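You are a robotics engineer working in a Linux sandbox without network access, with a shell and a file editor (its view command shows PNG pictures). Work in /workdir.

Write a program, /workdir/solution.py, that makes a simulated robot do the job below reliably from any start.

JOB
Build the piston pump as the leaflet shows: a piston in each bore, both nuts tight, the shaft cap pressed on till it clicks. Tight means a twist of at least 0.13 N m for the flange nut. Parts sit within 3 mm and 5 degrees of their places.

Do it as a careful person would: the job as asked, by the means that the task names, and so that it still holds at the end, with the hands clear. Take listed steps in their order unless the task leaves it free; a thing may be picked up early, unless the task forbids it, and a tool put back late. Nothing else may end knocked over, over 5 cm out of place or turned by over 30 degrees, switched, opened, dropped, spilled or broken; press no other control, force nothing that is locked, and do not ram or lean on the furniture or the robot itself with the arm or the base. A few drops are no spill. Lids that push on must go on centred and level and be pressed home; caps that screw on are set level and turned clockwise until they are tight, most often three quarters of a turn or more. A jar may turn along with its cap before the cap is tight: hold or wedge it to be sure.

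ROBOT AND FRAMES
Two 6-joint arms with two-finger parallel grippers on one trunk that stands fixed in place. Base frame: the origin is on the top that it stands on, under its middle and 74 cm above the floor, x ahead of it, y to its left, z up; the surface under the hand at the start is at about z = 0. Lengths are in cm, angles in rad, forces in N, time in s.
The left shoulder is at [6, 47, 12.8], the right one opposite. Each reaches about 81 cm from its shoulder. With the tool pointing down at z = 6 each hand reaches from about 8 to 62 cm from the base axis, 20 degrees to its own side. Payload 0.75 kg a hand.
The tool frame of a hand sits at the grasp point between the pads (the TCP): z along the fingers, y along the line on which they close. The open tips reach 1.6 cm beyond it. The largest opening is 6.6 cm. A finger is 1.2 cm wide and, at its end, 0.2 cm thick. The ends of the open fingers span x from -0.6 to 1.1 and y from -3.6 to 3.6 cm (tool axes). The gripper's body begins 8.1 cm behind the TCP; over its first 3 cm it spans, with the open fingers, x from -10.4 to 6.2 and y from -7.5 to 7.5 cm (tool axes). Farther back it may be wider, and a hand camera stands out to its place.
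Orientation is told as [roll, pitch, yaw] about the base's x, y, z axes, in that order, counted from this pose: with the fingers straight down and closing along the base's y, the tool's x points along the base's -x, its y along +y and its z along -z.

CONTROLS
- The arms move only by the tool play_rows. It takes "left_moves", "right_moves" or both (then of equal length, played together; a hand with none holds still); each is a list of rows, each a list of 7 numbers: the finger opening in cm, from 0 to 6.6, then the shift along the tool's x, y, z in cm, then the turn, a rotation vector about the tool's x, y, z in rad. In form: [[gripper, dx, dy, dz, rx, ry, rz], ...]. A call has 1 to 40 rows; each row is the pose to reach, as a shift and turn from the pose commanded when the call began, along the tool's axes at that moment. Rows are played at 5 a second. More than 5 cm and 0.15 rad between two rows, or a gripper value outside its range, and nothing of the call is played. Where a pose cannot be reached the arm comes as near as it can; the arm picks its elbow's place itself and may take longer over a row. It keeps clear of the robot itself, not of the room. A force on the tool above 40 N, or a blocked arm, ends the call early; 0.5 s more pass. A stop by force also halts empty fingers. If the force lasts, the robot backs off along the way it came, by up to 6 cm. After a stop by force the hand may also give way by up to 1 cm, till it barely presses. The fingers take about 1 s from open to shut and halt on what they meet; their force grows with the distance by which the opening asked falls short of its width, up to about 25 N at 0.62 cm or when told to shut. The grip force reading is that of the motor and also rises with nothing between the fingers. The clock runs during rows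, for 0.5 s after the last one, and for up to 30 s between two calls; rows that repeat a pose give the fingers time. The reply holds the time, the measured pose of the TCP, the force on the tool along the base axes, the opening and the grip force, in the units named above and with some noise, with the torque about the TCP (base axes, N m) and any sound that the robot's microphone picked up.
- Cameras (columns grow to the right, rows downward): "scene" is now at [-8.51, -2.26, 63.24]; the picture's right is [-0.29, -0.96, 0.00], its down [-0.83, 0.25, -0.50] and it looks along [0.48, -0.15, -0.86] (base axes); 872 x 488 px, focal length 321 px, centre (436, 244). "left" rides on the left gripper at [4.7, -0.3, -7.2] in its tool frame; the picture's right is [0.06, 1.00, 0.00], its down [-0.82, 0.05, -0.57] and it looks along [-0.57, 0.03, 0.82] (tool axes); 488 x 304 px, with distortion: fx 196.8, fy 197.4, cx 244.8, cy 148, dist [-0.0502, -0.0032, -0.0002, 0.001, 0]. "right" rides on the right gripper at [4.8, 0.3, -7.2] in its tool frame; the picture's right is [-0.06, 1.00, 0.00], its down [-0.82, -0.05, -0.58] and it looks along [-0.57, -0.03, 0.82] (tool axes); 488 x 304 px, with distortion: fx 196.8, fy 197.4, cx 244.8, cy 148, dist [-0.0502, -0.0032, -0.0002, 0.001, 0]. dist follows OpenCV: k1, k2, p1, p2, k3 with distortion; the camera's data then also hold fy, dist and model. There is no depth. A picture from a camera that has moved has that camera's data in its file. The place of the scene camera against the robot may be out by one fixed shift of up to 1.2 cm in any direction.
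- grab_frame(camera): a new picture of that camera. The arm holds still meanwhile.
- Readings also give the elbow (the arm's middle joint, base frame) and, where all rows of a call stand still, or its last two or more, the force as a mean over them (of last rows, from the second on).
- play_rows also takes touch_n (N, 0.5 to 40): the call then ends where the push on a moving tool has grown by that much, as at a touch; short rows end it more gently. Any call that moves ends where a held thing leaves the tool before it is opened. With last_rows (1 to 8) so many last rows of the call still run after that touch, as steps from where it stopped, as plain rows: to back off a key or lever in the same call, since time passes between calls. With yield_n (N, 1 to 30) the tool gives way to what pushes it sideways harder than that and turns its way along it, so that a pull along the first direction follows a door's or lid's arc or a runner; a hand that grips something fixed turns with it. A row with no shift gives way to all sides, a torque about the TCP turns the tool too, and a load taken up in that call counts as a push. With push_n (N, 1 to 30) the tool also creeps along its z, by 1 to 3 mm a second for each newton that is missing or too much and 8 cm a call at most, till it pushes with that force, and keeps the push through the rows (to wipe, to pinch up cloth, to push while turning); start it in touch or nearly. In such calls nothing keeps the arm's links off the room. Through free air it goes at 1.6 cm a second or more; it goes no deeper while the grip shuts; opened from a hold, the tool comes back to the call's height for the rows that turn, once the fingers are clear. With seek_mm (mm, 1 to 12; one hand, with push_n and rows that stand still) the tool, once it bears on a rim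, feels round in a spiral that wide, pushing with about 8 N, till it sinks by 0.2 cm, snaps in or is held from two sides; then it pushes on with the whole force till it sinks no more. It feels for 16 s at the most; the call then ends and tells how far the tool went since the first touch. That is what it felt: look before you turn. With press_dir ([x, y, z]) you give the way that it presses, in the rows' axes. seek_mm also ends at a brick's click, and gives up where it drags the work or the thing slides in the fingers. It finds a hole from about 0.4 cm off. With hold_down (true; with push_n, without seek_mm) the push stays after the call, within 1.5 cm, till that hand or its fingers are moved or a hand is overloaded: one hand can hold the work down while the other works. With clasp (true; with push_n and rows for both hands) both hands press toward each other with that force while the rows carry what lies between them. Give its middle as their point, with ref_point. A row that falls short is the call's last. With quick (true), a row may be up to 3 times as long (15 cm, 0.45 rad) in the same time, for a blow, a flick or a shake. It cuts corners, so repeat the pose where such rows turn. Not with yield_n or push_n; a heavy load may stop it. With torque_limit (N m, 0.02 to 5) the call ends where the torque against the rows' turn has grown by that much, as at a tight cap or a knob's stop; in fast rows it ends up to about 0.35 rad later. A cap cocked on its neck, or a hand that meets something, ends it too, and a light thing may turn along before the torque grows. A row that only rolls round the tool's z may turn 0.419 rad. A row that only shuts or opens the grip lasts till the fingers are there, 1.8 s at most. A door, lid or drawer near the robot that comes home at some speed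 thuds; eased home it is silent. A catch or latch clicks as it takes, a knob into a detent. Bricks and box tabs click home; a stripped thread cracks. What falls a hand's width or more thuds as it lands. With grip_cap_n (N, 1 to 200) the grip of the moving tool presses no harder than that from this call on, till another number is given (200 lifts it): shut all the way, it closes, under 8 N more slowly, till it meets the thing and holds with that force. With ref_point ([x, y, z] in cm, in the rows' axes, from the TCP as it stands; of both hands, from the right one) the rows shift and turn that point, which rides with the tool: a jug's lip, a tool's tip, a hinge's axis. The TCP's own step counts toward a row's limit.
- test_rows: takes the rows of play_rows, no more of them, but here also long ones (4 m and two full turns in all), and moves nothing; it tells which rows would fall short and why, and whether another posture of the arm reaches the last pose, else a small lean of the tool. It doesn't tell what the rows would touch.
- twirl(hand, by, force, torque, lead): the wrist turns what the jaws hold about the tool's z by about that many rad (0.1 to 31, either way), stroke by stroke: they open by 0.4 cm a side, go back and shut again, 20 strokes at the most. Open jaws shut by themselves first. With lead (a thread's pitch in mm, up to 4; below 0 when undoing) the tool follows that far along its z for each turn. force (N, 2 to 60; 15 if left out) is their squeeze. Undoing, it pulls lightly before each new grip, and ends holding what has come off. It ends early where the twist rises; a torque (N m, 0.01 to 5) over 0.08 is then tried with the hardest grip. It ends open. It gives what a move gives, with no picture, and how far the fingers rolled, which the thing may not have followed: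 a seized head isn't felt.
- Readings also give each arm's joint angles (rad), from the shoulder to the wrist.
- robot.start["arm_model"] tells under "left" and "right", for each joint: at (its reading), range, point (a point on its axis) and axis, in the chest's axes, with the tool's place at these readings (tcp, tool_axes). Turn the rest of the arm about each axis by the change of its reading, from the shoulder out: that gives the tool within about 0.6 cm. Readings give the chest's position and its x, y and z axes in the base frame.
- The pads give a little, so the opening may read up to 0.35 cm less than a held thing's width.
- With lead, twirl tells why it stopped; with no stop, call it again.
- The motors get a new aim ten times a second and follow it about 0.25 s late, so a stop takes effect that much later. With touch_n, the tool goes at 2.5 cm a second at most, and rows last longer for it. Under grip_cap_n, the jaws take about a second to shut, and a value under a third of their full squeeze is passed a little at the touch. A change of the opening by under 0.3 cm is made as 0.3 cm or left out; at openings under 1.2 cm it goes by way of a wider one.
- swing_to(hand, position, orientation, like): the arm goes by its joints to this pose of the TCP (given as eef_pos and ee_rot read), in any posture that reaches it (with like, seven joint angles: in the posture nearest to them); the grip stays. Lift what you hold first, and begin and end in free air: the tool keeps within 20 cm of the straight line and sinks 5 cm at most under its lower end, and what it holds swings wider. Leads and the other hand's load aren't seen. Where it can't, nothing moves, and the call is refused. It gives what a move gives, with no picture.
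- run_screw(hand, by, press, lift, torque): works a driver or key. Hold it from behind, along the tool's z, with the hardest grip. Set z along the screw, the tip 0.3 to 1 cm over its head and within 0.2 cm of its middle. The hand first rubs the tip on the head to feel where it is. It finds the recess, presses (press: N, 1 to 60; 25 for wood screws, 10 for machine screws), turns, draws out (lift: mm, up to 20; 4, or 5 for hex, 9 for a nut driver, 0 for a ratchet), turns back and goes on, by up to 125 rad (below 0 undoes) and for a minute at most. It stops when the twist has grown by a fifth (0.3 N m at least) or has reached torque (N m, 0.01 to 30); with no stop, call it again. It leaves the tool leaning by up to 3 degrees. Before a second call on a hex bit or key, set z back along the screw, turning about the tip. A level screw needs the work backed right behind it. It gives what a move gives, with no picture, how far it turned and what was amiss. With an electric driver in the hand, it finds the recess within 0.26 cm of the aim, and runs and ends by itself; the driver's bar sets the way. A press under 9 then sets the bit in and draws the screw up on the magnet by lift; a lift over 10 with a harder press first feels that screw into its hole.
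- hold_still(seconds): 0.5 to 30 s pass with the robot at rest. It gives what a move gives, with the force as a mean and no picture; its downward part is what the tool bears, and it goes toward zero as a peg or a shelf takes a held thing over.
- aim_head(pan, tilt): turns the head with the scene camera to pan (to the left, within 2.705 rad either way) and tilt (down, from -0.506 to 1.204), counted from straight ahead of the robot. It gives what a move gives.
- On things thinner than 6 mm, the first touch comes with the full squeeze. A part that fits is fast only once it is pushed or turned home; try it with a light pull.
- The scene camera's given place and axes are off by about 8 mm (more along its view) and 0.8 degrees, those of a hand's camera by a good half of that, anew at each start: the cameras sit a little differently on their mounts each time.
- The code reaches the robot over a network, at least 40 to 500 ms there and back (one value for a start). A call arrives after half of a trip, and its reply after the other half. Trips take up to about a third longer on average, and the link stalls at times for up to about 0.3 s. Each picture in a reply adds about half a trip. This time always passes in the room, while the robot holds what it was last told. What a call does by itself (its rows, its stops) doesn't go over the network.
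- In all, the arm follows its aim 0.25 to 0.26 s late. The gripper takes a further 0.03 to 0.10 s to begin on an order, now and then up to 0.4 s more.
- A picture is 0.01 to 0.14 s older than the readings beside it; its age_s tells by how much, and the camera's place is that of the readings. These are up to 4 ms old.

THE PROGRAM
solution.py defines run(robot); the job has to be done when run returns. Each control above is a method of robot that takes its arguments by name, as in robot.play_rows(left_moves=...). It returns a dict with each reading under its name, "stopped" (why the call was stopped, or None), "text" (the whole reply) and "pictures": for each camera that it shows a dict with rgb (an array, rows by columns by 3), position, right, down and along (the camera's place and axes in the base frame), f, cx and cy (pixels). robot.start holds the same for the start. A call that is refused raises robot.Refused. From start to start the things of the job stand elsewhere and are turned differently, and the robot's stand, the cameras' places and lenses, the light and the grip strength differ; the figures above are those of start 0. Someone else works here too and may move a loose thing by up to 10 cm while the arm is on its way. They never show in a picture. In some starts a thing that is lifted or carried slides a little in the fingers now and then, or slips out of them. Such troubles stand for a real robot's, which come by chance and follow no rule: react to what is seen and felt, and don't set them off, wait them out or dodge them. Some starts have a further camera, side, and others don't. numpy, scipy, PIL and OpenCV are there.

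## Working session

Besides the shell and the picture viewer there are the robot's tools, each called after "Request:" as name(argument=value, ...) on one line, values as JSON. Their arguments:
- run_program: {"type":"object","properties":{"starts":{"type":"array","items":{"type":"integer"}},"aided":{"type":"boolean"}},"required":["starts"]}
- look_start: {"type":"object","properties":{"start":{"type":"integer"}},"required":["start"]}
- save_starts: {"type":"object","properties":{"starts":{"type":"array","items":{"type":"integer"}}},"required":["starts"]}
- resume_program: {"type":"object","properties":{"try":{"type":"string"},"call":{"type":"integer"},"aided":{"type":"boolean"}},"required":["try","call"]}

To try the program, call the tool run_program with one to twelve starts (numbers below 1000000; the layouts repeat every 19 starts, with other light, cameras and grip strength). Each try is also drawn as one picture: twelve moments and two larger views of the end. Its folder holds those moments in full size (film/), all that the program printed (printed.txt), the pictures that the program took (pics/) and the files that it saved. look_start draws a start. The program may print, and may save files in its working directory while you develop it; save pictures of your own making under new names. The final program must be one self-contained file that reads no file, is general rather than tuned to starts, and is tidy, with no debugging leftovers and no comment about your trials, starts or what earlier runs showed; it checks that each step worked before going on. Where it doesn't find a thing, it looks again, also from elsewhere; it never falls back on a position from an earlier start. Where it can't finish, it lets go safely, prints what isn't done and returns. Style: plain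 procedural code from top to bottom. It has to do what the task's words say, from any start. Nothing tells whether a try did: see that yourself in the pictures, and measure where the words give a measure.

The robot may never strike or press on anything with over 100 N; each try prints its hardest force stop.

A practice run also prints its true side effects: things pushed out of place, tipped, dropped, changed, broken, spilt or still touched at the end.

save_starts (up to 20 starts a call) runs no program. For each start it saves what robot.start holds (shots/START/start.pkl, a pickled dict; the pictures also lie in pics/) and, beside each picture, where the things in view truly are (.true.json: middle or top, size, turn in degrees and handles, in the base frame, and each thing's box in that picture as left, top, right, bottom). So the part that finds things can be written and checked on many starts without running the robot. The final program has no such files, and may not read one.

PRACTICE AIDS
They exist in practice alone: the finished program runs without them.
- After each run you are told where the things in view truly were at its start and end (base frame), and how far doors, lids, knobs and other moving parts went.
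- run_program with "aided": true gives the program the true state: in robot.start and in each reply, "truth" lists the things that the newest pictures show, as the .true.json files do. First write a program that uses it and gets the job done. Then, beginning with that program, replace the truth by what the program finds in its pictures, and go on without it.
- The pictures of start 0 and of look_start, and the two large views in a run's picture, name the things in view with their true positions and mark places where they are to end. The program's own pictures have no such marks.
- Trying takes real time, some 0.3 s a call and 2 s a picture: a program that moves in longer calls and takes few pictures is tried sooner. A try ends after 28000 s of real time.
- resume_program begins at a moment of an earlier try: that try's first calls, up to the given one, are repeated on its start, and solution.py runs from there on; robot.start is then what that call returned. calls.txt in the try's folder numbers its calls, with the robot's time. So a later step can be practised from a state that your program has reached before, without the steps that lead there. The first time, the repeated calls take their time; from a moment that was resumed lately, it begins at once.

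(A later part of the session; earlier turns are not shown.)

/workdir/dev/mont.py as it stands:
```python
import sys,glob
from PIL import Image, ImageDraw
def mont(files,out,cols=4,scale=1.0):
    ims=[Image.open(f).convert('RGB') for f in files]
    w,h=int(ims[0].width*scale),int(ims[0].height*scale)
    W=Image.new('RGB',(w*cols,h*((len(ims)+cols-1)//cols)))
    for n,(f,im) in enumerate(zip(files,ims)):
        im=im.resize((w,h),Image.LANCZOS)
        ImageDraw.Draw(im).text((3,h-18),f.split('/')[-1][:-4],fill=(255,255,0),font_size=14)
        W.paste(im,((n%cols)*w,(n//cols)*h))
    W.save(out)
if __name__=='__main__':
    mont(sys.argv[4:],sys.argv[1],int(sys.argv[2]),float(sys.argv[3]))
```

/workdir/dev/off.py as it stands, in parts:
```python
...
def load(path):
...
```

Request:
run_program(starts=[0,4,6,18,9], aided=true)

```text
start 0: the program ran to its end; ended at 48 s after 30 calls; force stops 0; side effects: none; picture: runs/007_start0/film.png
truly, at the start (base frame, cm): valve plate middle [43.1, 32.2, 2.7], turned -99.0 degrees; cylinder barrel middle [9.4, -13.6, 2.5], turned -91.0 degrees; guide collar middle [19.4, -20.8, 1.9], turned -91.0 degrees; retainer plate middle [41.8, 23.8, 2.6], turned -99.0 degrees; piston middle [5.6, 26.7, 3.6], turned -106.0 degrees; piston middle [4.5, 22.9, 3.6], turned -106.0 degrees; piston middle [3.4, 19.0, 3.6], turned -106.0 degrees; piston middle [2.3, 15.2, 3.6], turned -106.0 degrees; piston middle [8.9, 23.7, 3.6], turned -106.0 degrees; piston middle [7.8, 19.9, 3.6], turned -106.0 degrees; piston middle [6.7, 16.0, 3.6], turned -106.0 degrees; drive shaft middle [19.2, -31.8, 6.6], turned -91.0 degrees; thrust plate middle [40.5, 15.4, 2.7], turned -99.0 degrees; shaft bearing middle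 [19.1, -26.3, 1.8], turned -91.0 degrees; pump housing middle [31.3, -31.8, 4.9], turned -99.0 degrees; flange nut middle [14.6, -20.7, 1.9], turned -91.0 degrees
truly, at the end (base frame, cm): valve plate middle [43.1, 32.2, 2.7], turned -99.0 degrees; cylinder barrel middle [9.4, -13.6, 2.5], turned -91.0 degrees; guide collar middle [19.4, -20.8, 1.9], turned -91.0 degrees; retainer plate middle [41.8, 23.8, 2.6], turned -99.0 degrees; piston middle [5.6, 26.7, 3.6], turned -106.0 degrees; piston middle [4.5, 22.9, 3.6], turned -106.0 degrees; piston middle [3.4, 19.0, 3.6], turned -106.0 degrees; piston middle [2.3, 15.2, 3.6], turned -106.0 degrees; piston middle [8.9, 23.7, 3.6], turned -106.0 degrees; piston middle [7.8, 19.9, 3.6], turned -106.0 degrees; piston middle [6.7, 16.0, 3.6], turned -106.0 degrees; drive shaft middle [19.2, -31.8, 6.6], turned -91.0 degrees; thrust plate middle [40.5, 15.4, 2.7], turned -99.0 degrees; shaft bearing middle [19.1, -26.3, 1.8], turned -91.0 degrees; pump housing middle [31.3, -31.8, 4.9], turned -99.0 degrees; flange nut middle [14.6, -20.7, 1.9], turned -91.0 degrees
left True [ 4.272 -8.488 -1.37   0.015  0.858 -1.521] [[-6.0, -27.0, -13.0, -3.0, -5.0, -4.0], [3.0, 4.0, 4.0, 3.0, 3.0, 5.0]]
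left True [-0.331 10.026  6.894  3.28  -6.914 -0.887] [[-5.0, -27.0, -13.0, -3.0, -1.0, -4.0], [3.0, -2.0, -1.0, 3.0, 3.0, 5.0]]
left True [ -6.668  -4.643 -11.366  -2.236   2.011   0.58 ] [[-1.0, -24.0, -6.0, -2.0, -1.0, -4.0], [3.0, -2.0, -1.0, 3.0, 2.0, 4.0]]
left True [2.317 1.477 4.101 1.887 8.395 9.349] [[-1.0, -24.0, -8.0, -2.0, -6.0, -4.0], [2.0, -3.0, -1.0, 1.0, 2.0, 4.0]]
left True [-3.39  -1.032  6.544 -0.632  3.486 -1.713] [[-1.0, -24.0, -12.0, -1.0, -6.0, -3.0], [4.0, -2.0, -1.0, 1.0, -1.0, 4.0]]
left True [ 1.179  4.973 -5.994 -3.796  0.038  5.759] [[-1.0, -24.0, -8.0, -1.0, -6.0, -3.0], [3.0, -5.0, -1.0, 1.0, -1.0, 1.0]]
left True [-1.529  1.256 -1.926  2.198 -4.333  1.388] [[-1.0, -24.0, -8.0, -1.0, -6.0, -3.0], [4.0, -5.0, 1.0, -0.0, 2.0, 1.0]]
right True [-0.202 -6.694 -4.073 -2.238  6.775  3.631] [[-3.0, -28.0, -15.0, -3.0, -5.0, -4.0], [3.0, 6.0, 5.0, 3.0, 2.0, 1.0]]
right True [-0.103  5.731  5.61   4.394 -1.336 -0.307] [[-3.0, -28.0, -15.0, -3.0, -4.0, -3.0], [3.0, 3.0, 2.0, 0.0, 2.0, 1.0]]
right True [ -0.831 -10.148   3.054  -2.218  -3.905   0.029] [[-3.0, -22.0, -17.0, -2.0, -4.0, -3.0], [4.0, 3.0, 2.0, 0.0, 4.0, 1.0]]
right True [ 1.609  4.667 -3.822 -0.738  5.148 -5.281] [[-4.0, -22.0, -14.0, -2.0, -7.0, -3.0], [4.0, 0.0, 2.0, 0.0, 4.0, 1.0]]
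right True [-1.241  1.857  0.048 -0.771  0.094 -1.159] [[-3.0, -22.0, -14.0, -2.0, -7.0, -3.0], [4.0, -1.0, 2.0, 0.0, 4.0, 2.0]]
right True [ 0.695  3.884 -8.792 -0.01   6.909  0.038] [[-4.0, -24.0, -14.0, -2.0, -7.0, -3.0], [4.0, -1.0, 2.0, 0.0, 4.0, 2.0]]
right True [ 0.384  0.812 -0.403 -0.002 -4.409  0.383] [[-4.0, -25.0, -14.0, -2.0, -7.0, -3.0], [4.0, -1.0, 2.0, 0.0, 7.0, 2.0]]

start 4: the program ran to its end; ended at 39 s after 30 calls; force stops 0; side effects: none; picture: runs/007_start4/film.png
truly, at the start (base frame, cm): valve plate middle [1.6, -30.3, 2.7], turned 77.0 degrees; cylinder barrel middle [33.0, 10.9, 2.5], turned 97.0 degrees; guide collar middle [20.2, 18.1, 1.9], turned 87.0 degrees; retainer plate middle [3.6, -22.0, 2.6], turned 77.0 degrees; piston middle [23.6, -33.5, 3.6], turned 100.0 degrees; piston middle [22.9, -29.6, 3.6], turned 100.0 degrees; piston middle [22.2, -25.7, 3.6], turned 100.0 degrees; piston middle [21.5, -21.7, 3.6], turned 100.0 degrees; piston middle [19.3, -32.3, 3.6], turned 100.0 degrees; piston middle [18.6, -28.3, 3.6], turned 100.0 degrees; piston middle [17.9, -24.4, 3.6], turned 100.0 degrees; drive shaft middle [20.7, 29.1, 6.6], turned 87.0 degrees; thrust plate middle [5.6, -13.8, 2.7], turned 77.0 degrees; shaft bearing middle [20.6, 23.6, 1.8], turned 87.0 degrees; pump housing middle [1.4, 25.9, 4.9], turned 104.0 degrees; flange nut middle [25.0, 17.9, 1.9], turned 87.0 degrees
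truly, at the end (base frame, cm): valve plate middle [1.6, -30.3, 2.7], turned 77.0 degrees; cylinder barrel middle [33.0, 10.9, 2.5], turned 97.0 degrees; guide collar middle [20.2, 18.1, 1.9], turned 87.0 degrees; retainer plate middle [3.6, -22.0, 2.6], turned 77.0 degrees; piston middle [23.6, -33.5, 3.6], turned 100.0 degrees; piston middle [22.9, -29.6, 3.6], turned 100.0 degrees; piston middle [22.2, -25.7, 3.6], turned 100.0 degrees; piston middle [21.5, -21.7, 3.6], turned 100.0 degrees; piston middle [19.3, -32.3, 3.6], turned 100.0 degrees; piston middle [18.6, -28.3, 3.6], turned 100.0 degrees; piston middle [17.9, -24.4, 3.6], turned 100.0 degrees; drive shaft middle [20.7, 29.1, 6.6], turned 87.0 degrees; thrust plate middle [5.6, -13.8, 2.7], turned 77.0 degrees; shaft bearing middle [20.6, 23.6, 1.8], turned 87.0 degrees; pump housing middle [1.4, 25.9, 4.9], turned 104.0 degrees; flange nut middle [25.0, 17.9, 1.9], turned 87.0 degrees
left True [ 4.882 -8.809  4.808 -4.413 -1.007 -2.791] [[-6.0, -27.0, -15.0, -3.0, -5.0, -2.0], [3.0, 7.0, 0.0, 3.0, 7.0, 4.0]]
left True [-5.441 11.8   -7.18   2.225  2.376  2.58 ] [[-3.0, -27.0, -10.0, -3.0, -5.0, -2.0], [3.0, -1.0, 0.0, 1.0, 5.0, 3.0]]
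left True [ 8.845 -7.755  8.305 -3.361 -4.516 10.632] [[-8.0, -22.0, -10.0, -1.0, -2.0, -8.0], [3.0, -1.0, -5.0, 1.0, 5.0, 3.0]]
left True [ 1.799  0.03   5.001 -1.237  3.963 -3.461] [[-8.0, -22.0, -13.0, -1.0, -4.0, -6.0], [2.0, -1.0, -5.0, 2.0, 5.0, 3.0]]
left True [-0.721 -5.152  9.044  2.317  0.099  3.487] [[-8.0, -22.0, -18.0, -1.0, -4.0, -6.0], [2.0, 2.0, -5.0, 0.0, 5.0, 1.0]]
left True [ -3.372  12.68  -26.031   1.699  15.356  -6.102] [[-8.0, -22.0, -2.0, -2.0, -4.0, -2.0], [4.0, -5.0, -5.0, 0.0, 5.0, 1.0]]
left True [-1.158 -0.948 -3.858 -2.194 -2.197 -2.077] [[-8.0, -21.0, -2.0, -0.0, -4.0, -2.0], [5.0, -5.0, -3.0, 0.0, 6.0, 2.0]]
right True [-9.563 -5.879 -1.09   4.435  6.996 -5.848] [[-3.0, -28.0, -14.0, -5.0, -5.0, -0.0], [9.0, 7.0, 4.0, 3.0, 3.0, 4.0]]
right True [-1.501  5.027  1.078 -2.208  0.895 -0.512] [[-3.0, -28.0, -14.0, -4.0, -5.0, -0.0], [10.0, 4.0, 3.0, 3.0, 3.0, 4.0]]
right True [ 0.4   -5.829 -3.666  5.543 -2.502  0.543] [[-3.0, -25.0, -11.0, -4.0, -4.0, -0.0], [9.0, 4.0, 3.0, -0.0, 3.0, 4.0]]
right True [ -2.477  11.885 -10.457  -2.441   7.574   1.076] [[-2.0, -25.0, -5.0, -2.0, -8.0, -0.0], [9.0, -3.0, 3.0, -0.0, 3.0, 4.0]]
right True [ 3.506  1.372  4.104 -0.433 -1.476  1.581] [[-4.0, -25.0, -7.0, -2.0, -8.0, -1.0], [9.0, -4.0, 3.0, -0.0, 4.0, 4.0]]
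right True [-3.376  6.228 -3.177 -1.32   7.944 -3.252] [[-2.0, -28.0, -6.0, -2.0, -8.0, 1.0], [9.0, -4.0, 3.0, -0.0, -1.0, 4.0]]
right True [  7.773 -10.124  13.32   -2.269 -12.18    6.842] [[-6.0, -22.0, -6.0, -2.0, -8.0, 1.0], [9.0, -4.0, -5.0, 1.0, 6.0, -0.0]]

start 6: the program ran to its end; ended at 37 s after 30 calls; force stops 0; side effects: none; picture: runs/007_start6/film.png
truly, at the start (base frame, cm): valve plate middle [29.0, -44.7, 2.7], turned 96.0 degrees; cylinder barrel middle [61.4, 1.3, 2.5], turned 121.0 degrees; guide collar middle [64.0, 13.9, 1.9], turned 104.0 degrees; retainer plate middle [28.1, -36.2, 2.6], turned 96.0 degrees; piston middle [50.8, -43.9, 3.6], turned 57.0 degrees; piston middle [53.0, -40.6, 3.6], turned 57.0 degrees; piston middle [55.1, -37.2, 3.6], turned 57.0 degrees; piston middle [57.3, -33.8, 3.6], turned 57.0 degrees; piston middle [48.5, -40.1, 3.6], turned 57.0 degrees; piston middle [50.7, -36.7, 3.6], turned 57.0 degrees; piston middle [52.8, -33.4, 3.6], turned 57.0 degrees; drive shaft middle [61.4, 24.6, 6.6], turned 104.0 degrees; thrust plate middle [27.2, -27.8, 2.7], turned 96.0 degrees; shaft bearing middle [62.9, 19.3, 1.8], turned 104.0 degrees; pump housing middle [40.6, 12.7, 4.9], turned 72.0 degrees; flange nut middle [68.7, 15.1, 1.9], turned 104.0 degrees
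truly, at the end (base frame, cm): valve plate middle [29.0, -44.7, 2.7], turned 96.0 degrees; cylinder barrel middle [61.4, 1.3, 2.5], turned 121.0 degrees; guide collar middle [64.0, 13.9, 1.9], turned 104.0 degrees; retainer plate middle [28.1, -36.2, 2.6], turned 96.0 degrees; piston middle [50.8, -43.9, 3.6], turned 57.0 degrees; piston middle [53.0, -40.6, 3.6], turned 57.0 degrees; piston middle [55.1, -37.2, 3.6], turned 57.0 degrees; piston middle [57.3, -33.8, 3.6], turned 57.0 degrees; piston middle [48.5, -40.1, 3.6], turned 57.0 degrees; piston middle [50.7, -36.7, 3.6], turned 57.0 degrees; piston middle [52.8, -33.4, 3.6], turned 57.0 degrees; drive shaft middle [61.4, 24.6, 6.6], turned 104.0 degrees; thrust plate middle [27.2, -27.8, 2.7], turned 96.0 degrees; shaft bearing middle [62.9, 19.3, 1.8], turned 104.0 degrees; pump housing middle [40.6, 12.7, 4.9], turned 72.0 degrees; flange nut middle [68.7, 15.1, 1.9], turned 104.0 degrees
left True [  2.064 -10.38    5.068  -2.24    0.321   4.311] [[-4.0, -26.0, -8.0, -1.0, -5.0, -4.0], [3.0, 3.0, -0.0, 3.0, 2.0, 1.0]]
left True [6.394 0.34  5.237 2.223 1.419 2.412] [[-8.0, -26.0, -11.0, -1.0, -5.0, -5.0], [3.0, 3.0, -0.0, 1.0, 2.0, 1.0]]
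left True [-0.415  1.77   0.276 -2.208 -2.051 -3.147] [[-8.0, -26.0, -12.0, 0.0, -3.0, -3.0], [3.0, 3.0, -0.0, 1.0, 2.0, 1.0]]
left True [ 1.779  2.987  2.813 -0.899  2.201  3.387] [[-8.0, -26.0, -13.0, 0.0, -5.0, -3.0], [2.0, 1.0, -0.0, 2.0, 2.0, -1.0]]
left True [-2.149  0.799  2.655  2.897  0.553 -2.614] [[-8.0, -26.0, -15.0, 0.0, -5.0, -1.0], [3.0, 0.0, -0.0, 0.0, 1.0, -1.0]]
left True [ -2.577  10.991 -13.451   5.09    8.474  -2.612] [[-8.0, -26.0, -6.0, -3.0, -5.0, -1.0], [5.0, 0.0, -0.0, 0.0, 1.0, 0.0]]
left True [ 3.082 -3.503 -0.671 -4.411 -4.826 -0.756] [[-8.0, -24.0, -6.0, -0.0, -5.0, -1.0], [3.0, 0.0, 0.0, 0.0, 4.0, 1.0]]
right True [-4.719 -7.635 -0.656  2.208  3.287  2.026] [[-3.0, -27.0, -11.0, -3.0, -5.0, -5.0], [6.0, 4.0, 3.0, 1.0, 2.0, 4.0]]
right True [-0.414 12.837  3.288 -2.239 -4.13  -3.427] [[-3.0, -27.0, -11.0, -1.0, -2.0, -3.0], [6.0, -4.0, 3.0, 1.0, 2.0, 4.0]]
right True [-0.399 -7.956 -8.059 -0.026 -0.985  1.386] [[-3.0, -23.0, -6.0, -1.0, -2.0, -3.0], [6.0, -4.0, 3.0, 1.0, 3.0, 3.0]]
right True [ 1.326 -4.68  10.364 -3.458  3.305 -3.195] [[-4.0, -23.0, -12.0, -1.0, -4.0, -0.0], [6.0, -2.0, 3.0, 1.0, 3.0, 3.0]]
right True [ 0.735  0.001  0.38  -0.746  1.62   2.699] [[-4.0, -23.0, -13.0, -1.0, -4.0, -0.0], [6.0, -2.0, 3.0, 2.0, 2.0, 1.0]]
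right True [ 1.068 -1.127  3.821 -2.929 -2.697 -1.223] [[-5.0, -23.0, -13.0, -1.0, -3.0, 0.0], [6.0, -2.0, 3.0, 2.0, 2.0, 1.0]]
right True [ 3.06   3.22   1.69  -0.006 -5.91   5.057] [[-7.0, -25.0, -13.0, -1.0, -3.0, 0.0], [6.0, -2.0, 2.0, 1.0, 5.0, -2.0]]

start 18: the program ran to its end; ended at 40 s after 30 calls; force stops 0; side effects: none; picture: runs/007_start18/film.png
truly, at the start (base frame, cm): valve plate middle [33.3, -33.5, 2.7], turned 117.0 degrees; cylinder barrel middle [27.8, 13.4, 2.5], turned 133.0 degrees; guide collar middle [9.7, 20.3, 1.9], turned 112.0 degrees; retainer plate middle [29.4, -26.0, 2.6], turned 117.0 degrees; piston middle [45.5, -4.9, 3.6], turned 154.0 degrees; piston middle [41.9, -3.1, 3.6], turned 154.0 degrees; piston middle [38.3, -1.4, 3.6], turned 154.0 degrees; piston middle [34.7, 0.4, 3.6], turned 154.0 degrees; piston middle [41.9, -7.6, 3.6], turned 154.0 degrees; piston middle [38.4, -5.9, 3.6], turned 154.0 degrees; piston middle [34.8, -4.1, 3.6], turned 154.0 degrees; drive shaft middle [5.6, 30.5, 6.6], turned 112.0 degrees; thrust plate middle [25.4, -18.4, 2.7], turned 117.0 degrees; shaft bearing middle [7.9, 25.5, 1.8], turned 112.0 degrees; pump housing middle [-8.0, 14.6, 4.9], turned 165.0 degrees; shaft cap middle [10.7, 31.4, 2.2], turned 112.0 degrees
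truly, at the end (base frame, cm): valve plate middle [33.3, -33.5, 2.7], turned 117.0 degrees; cylinder barrel middle [27.8, 13.4, 2.5], turned 133.0 degrees; guide collar middle [9.7, 20.3, 1.9], turned 112.0 degrees; retainer plate middle [29.4, -26.0, 2.6], turned 117.0 degrees; piston middle [45.5, -4.9, 3.6], turned 154.0 degrees; piston middle [41.9, -3.1, 3.6], turned 154.0 degrees; piston middle [38.3, -1.4, 3.6], turned 154.0 degrees; piston middle [34.7, 0.4, 3.6], turned 154.0 degrees; piston middle [41.9, -7.6, 3.6], turned 154.0 degrees; piston middle [38.4, -5.9, 3.6], turned 154.0 degrees; piston middle [34.8, -4.1, 3.6], turned 154.0 degrees; drive shaft middle [5.6, 30.5, 6.6], turned 112.0 degrees; thrust plate middle [25.4, -18.4, 2.7], turned 117.0 degrees; shaft bearing middle [7.9, 25.5, 1.8], turned 112.0 degrees; pump housing middle [-8.0, 14.6, 4.9], turned 165.0 degrees; shaft cap middle [10.7, 31.4, 2.2], turned 112.0 degrees
left True [ 0.837 50.713  5.515 -3.024 55.779  1.581] [[-4.0, -1.0, -114.0, -1.0, -5.0, -4.0], [3.0, -4.0, -0.0, 3.0, 26.0, 3.0]]
left True [   3.302   23.173 -107.12     3.026   -2.034   -7.315] [[-5.0, -15.0, -50.0, -1.0, -4.0, 1.0], [3.0, -4.0, -0.0, 1.0, 26.0, 3.0]]
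left True [-0.494  9.467 -1.425 -2.139 23.963  1.752] [[-5.0, -21.0, -50.0, 1.0, -4.0, 1.0], [3.0, -4.0, 1.0, 1.0, 12.0, 2.0]]
left True [ -0.427  -5.219 -28.462  -1.309  -3.323  -2.684] [[-5.0, -21.0, -33.0, 1.0, -2.0, 2.0], [3.0, -1.0, 1.0, 2.0, 12.0, 2.0]]
left True [ -2.545   4.558 -26.378   2.262  15.82   -0.198] [[-5.0, -21.0, -17.0, 1.0, -2.0, 2.0], [5.0, -4.0, 1.0, 0.0, 2.0, 2.0]]
left True [-2.632  5.466 -1.2    3.324  3.736 -0.184] [[-5.0, -24.0, -17.0, -1.0, -4.0, 2.0], [6.0, -4.0, 1.0, 0.0, 2.0, 2.0]]
left True [ 3.468 -1.901  2.551 -2.204 -0.648  0.542] [[-5.0, -23.0, -17.0, 0.0, -4.0, 2.0], [4.0, -4.0, -0.0, 0.0, 3.0, 2.0]]
right True [-6.941 -7.679  0.864  0.008  0.815 -1.138] [[-3.0, -27.0, -13.0, -3.0, -5.0, -4.0], [7.0, 6.0, 2.0, 3.0, 4.0, 4.0]]
right True [ 6.877 12.497 -0.428 -4.29  -0.034  7.981] [[-3.0, -27.0, -13.0, -3.0, -5.0, -4.0], [3.0, -2.0, 2.0, 3.0, 4.0, -1.0]]
right True [-2.183 -6.745 -9.77   2.34  -6.474 -4.403] [[-3.0, -23.0, -13.0, -3.0, -5.0, -1.0], [4.0, -2.0, 2.0, 2.0, 4.0, -1.0]]
right True [-0.552  4.324 -6.356 -2.45   4.024 -2.87 ] [[-3.0, -23.0, -9.0, -1.0, -7.0, -1.0], [4.0, -5.0, 2.0, 2.0, 4.0, 1.0]]
right True [ 4.147 -2.1    9.305 -2.644 -3.2    1.71 ] [[-5.0, -23.0, -15.0, -1.0, -7.0, -1.0], [4.0, -3.0, 2.0, 3.0, 6.0, -0.0]]
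right True [  0.076   5.161 -13.213   1.952  10.051   0.87 ] [[-5.0, -23.0, -6.0, -1.0, -7.0, -2.0], [4.0, -7.0, 2.0, 1.0, -1.0, -0.0]]
right True [ 0.771 -1.054  7.613 -1.104 -8.557  2.315] [[-6.0, -23.0, -6.0, -0.0, -7.0, -3.0], [4.0, -7.0, -2.0, 1.0, 5.0, -0.0]]

start 9: the program ran to its end; ended at 25 s after 20 calls; force stops 0; side effects: none; picture: runs/007_start9/film.png
truly, at the start (base frame, cm): valve plate middle [44.4, 19.5, 2.7], turned -88.0 degrees; cylinder barrel middle [12.1, -10.7, 2.5], turned -94.0 degrees; guide collar middle [10.2, -21.4, 1.9], turned -57.0 degrees; retainer plate middle [44.7, 11.0, 2.6], turned -88.0 degrees; piston middle [19.8, 20.0, 3.6], turned -64.0 degrees; piston middle [21.6, 16.4, 3.6], turned -64.0 degrees; piston middle [23.3, 12.9, 3.6], turned -64.0 degrees; piston middle [25.1, 9.3, 3.6], turned -64.0 degrees; piston middle [24.3, 20.0, 3.6], turned -64.0 degrees; piston middle [26.0, 16.4, 3.6], turned -64.0 degrees; piston middle [27.8, 12.8, 3.6], turned -64.0 degrees; drive shaft middle [16.1, -30.7, 6.6], turned -57.0 degrees; thrust plate middle [45.0, 2.5, 2.7], turned -88.0 degrees; shaft bearing middle [13.0, -26.2, 1.8], turned -57.0 degrees; pump housing middle [47.0, -25.9, 4.9], turned -83.0 degrees; flange nut middle [6.1, -24.0, 1.9], turned -57.0 degrees
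truly, at the end (base frame, cm): valve plate middle [44.4, 19.5, 2.7], turned -88.0 degrees; cylinder barrel middle [12.1, -10.7, 2.5], turned -94.0 degrees; guide collar middle [10.2, -21.4, 1.9], turned -57.0 degrees; retainer plate middle [44.7, 11.0, 2.6], turned -88.0 degrees; piston middle [19.8, 20.0, 3.6], turned -64.0 degrees; piston middle [21.6, 16.4, 3.6], turned -64.0 degrees; piston middle [23.3, 12.9, 3.6], turned -64.0 degrees; piston middle [25.1, 9.3, 3.6], turned -64.0 degrees; piston middle [24.3, 20.0, 3.6], turned -64.0 degrees; piston middle [26.0, 16.4, 3.6], turned -64.0 degrees; piston middle [27.8, 12.8, 3.6], turned -64.0 degrees; drive shaft middle [16.1, -30.7, 6.6], turned -57.0 degrees; thrust plate middle [45.0, 2.5, 2.7], turned -88.0 degrees; shaft bearing middle [13.0, -26.2, 1.8], turned -57.0 degrees; pump housing middle [47.0, -25.9, 4.9], turned -83.0 degrees; flange nut middle [6.1, -24.0, 1.9], turned -57.0 degrees
.067] [[-9.0, -28.0, -9.0, -3.0, -7.0, -4.0], [2.0, -1.0, 2.0, 3.0, 3.0, -1.0]]
left True [-7.16   2.461 -0.022  2.399  3.564 -0.793] [[-9.0, -28.0, -9.0, -4.0, -7.0, -3.0], [6.0, -3.0, 2.0, 3.0, 1.0, -1.0]]
left True [ 4.344 -0.79  -4.522 -2.285 -4.697 -3.409] [[-9.0, -27.0, -9.0, -3.0, -4.0, -3.0], [4.0, -3.0, 2.0, 3.0, 1.0, -1.0]]
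left True [ 0.37   0.537 -4.179  3.325 -1.349 -2.234] [[-9.0, -28.0, -9.0, -3.0, -4.0, -3.0], [4.0, -3.0, 4.0, 1.0, 2.0, 0.0]]
right True [-3.056 66.199  2.594 -2.482 67.204 -2.45 ] [[-3.0, -1.0, -133.0, -1.0, -5.0, -4.0], [5.0, -4.0, 1.0, 3.0, 32.0, 4.0]]
REFUSED play_rows row 4 steps farther than a row can; nothing moved
Traceback (most recent call last):
  File "solution.py", line 493, in run
    try: main(_wrap(robot))
         ~~~~^^^^^^^^^^^^^^
  File "solution.py", line 508, in main
    follow(h,timed(h,np.linspace(ARMS[h]['q'],q,12),2.8))
    ~~~~~~^^^^^^^^^^^^^^^^^^^^^^^^^^^^^^^^^^^^^^^^^^^^^^^
  File "solution.py", line 419, in follow
    reply = send(hand, commands)
  File "solution.py", line 403, in send
    reply = note(STATE['robot'].play_rows(**{hand + '_moves': rows}, **options))
                 ~~~~~~~~~~~~~~~~~~~~~~~~^^^^^^^^^^^^^^^^^^^^^^^^^^^^^^^^^^^^^^
  File "solution.py", line 473, in f
    try: r=getattr(robot,n)(**kw)
           ~~~~~~~~~~~~~~~~^^^^^^
Refused: row 4 steps farther than a row can; nothing moved
Traceback (most recent call last):
  File "solution.py", line 493, in run
    try: main(_wrap(robot))
         ~~~~^^^^^^^^^^^^^^
  File "solution.py", line 508, in main
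    follow(h,timed(h,np.linspace(ARMS[h]['q'],q,12),2.8))
    ~~~~~~^^^^^^^^^^^^^^^^^^^^^^^^^^^^^^^^^^^^^^^^^^^^^^^
  File "solution.py", line 419, in follow
    reply = send(hand, commands)
  File "solution.py", line 403, in send
    reply = note(STATE['robot'].play_rows(**{hand + '_moves': rows}, **options))
                 ~~~~~~~~~~~~~~~~~~~~~~~~^^^^^^^^^^^^^^^^^^^^^^^^^^^^^^^^^^^^^^
  File "solution.py", line 473, in f
    try: r=getattr(robot,n)(**kw)
           ~~~~~~~~~~~~~~~~^^^^^^
Refused: row 4 steps farther than a row can; nothing moved
```

```bash
cd /workdir; python3 - <<'E'
import pickle
for s in (18,9,0):
    L=pickle.load(open(f'runs/007_start{s}/log.pkl','rb'))
    for n,kw,r in L:
        if n=='swing_to': print(s,kw['hand'],[round(x,2) for x in kw['position']],r['t'],r[kw['hand']+'_eef_pos'],r[kw['hand']+'_ee_rot'],r[kw['hand']+'_joint angles'],r['text'].split('\n')[0][:200])
E
python3 dev/mont.py /tmp/f.png 6 0.66 $(ls runs/007_start{0,4,6,18}/pics/*_{left,right}.png | grep -v 000_ | sort -s -t/ -k2,2)
```

```text
18 left [32.0, 47.0, 36.0] 5.0 [32.54, 46.91, 35.45] [0.002, 0.025, 0.005] [0.005, -0.211, 0.0, 1.37, -0.002, 2.009, 0.009] t: 5.0
18 right [32.0, -47.0, 36.0] 6.8 [32.54, -46.84, 35.36] [0.0, 0.023, 0.002] [0.005, -0.213, 0.0, 1.374, 0.002, 2.004, 0.002] t: 6.8
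9 left [32.0, 47.0, 36.0] 5.3 [32.59, 46.96, 35.31] [0.0, 0.028, 0.003] [0.003, -0.209, 0.0, 1.372, 0.0, 2.007, 0.005] t: 5.3
9 right [32.0, -47.0, 36.0] 7.1 [32.55, -46.88, 35.39] [0.002, 0.026, 0.0] [0.003, -0.209, 0.0, 1.37, 0.002, 2.009, 0.003] t: 7.1
0 left [32.0, 47.0, 36.0] 5.1 [32.26, 46.91, 35.73] [-0.004, 0.014, 0.0] [0.0, -0.223, 0.0, 1.37, 0.003, 2.009, 0.002] t: 5.1
0 right [32.0, -47.0, 36.0] 6.6 [32.55, -47.01, 35.49] [-0.002, 0.023, 0.003] [0.0, -0.211, 0.0, 1.368, -0.002, 2.007, -0.003] t: 6.6
```

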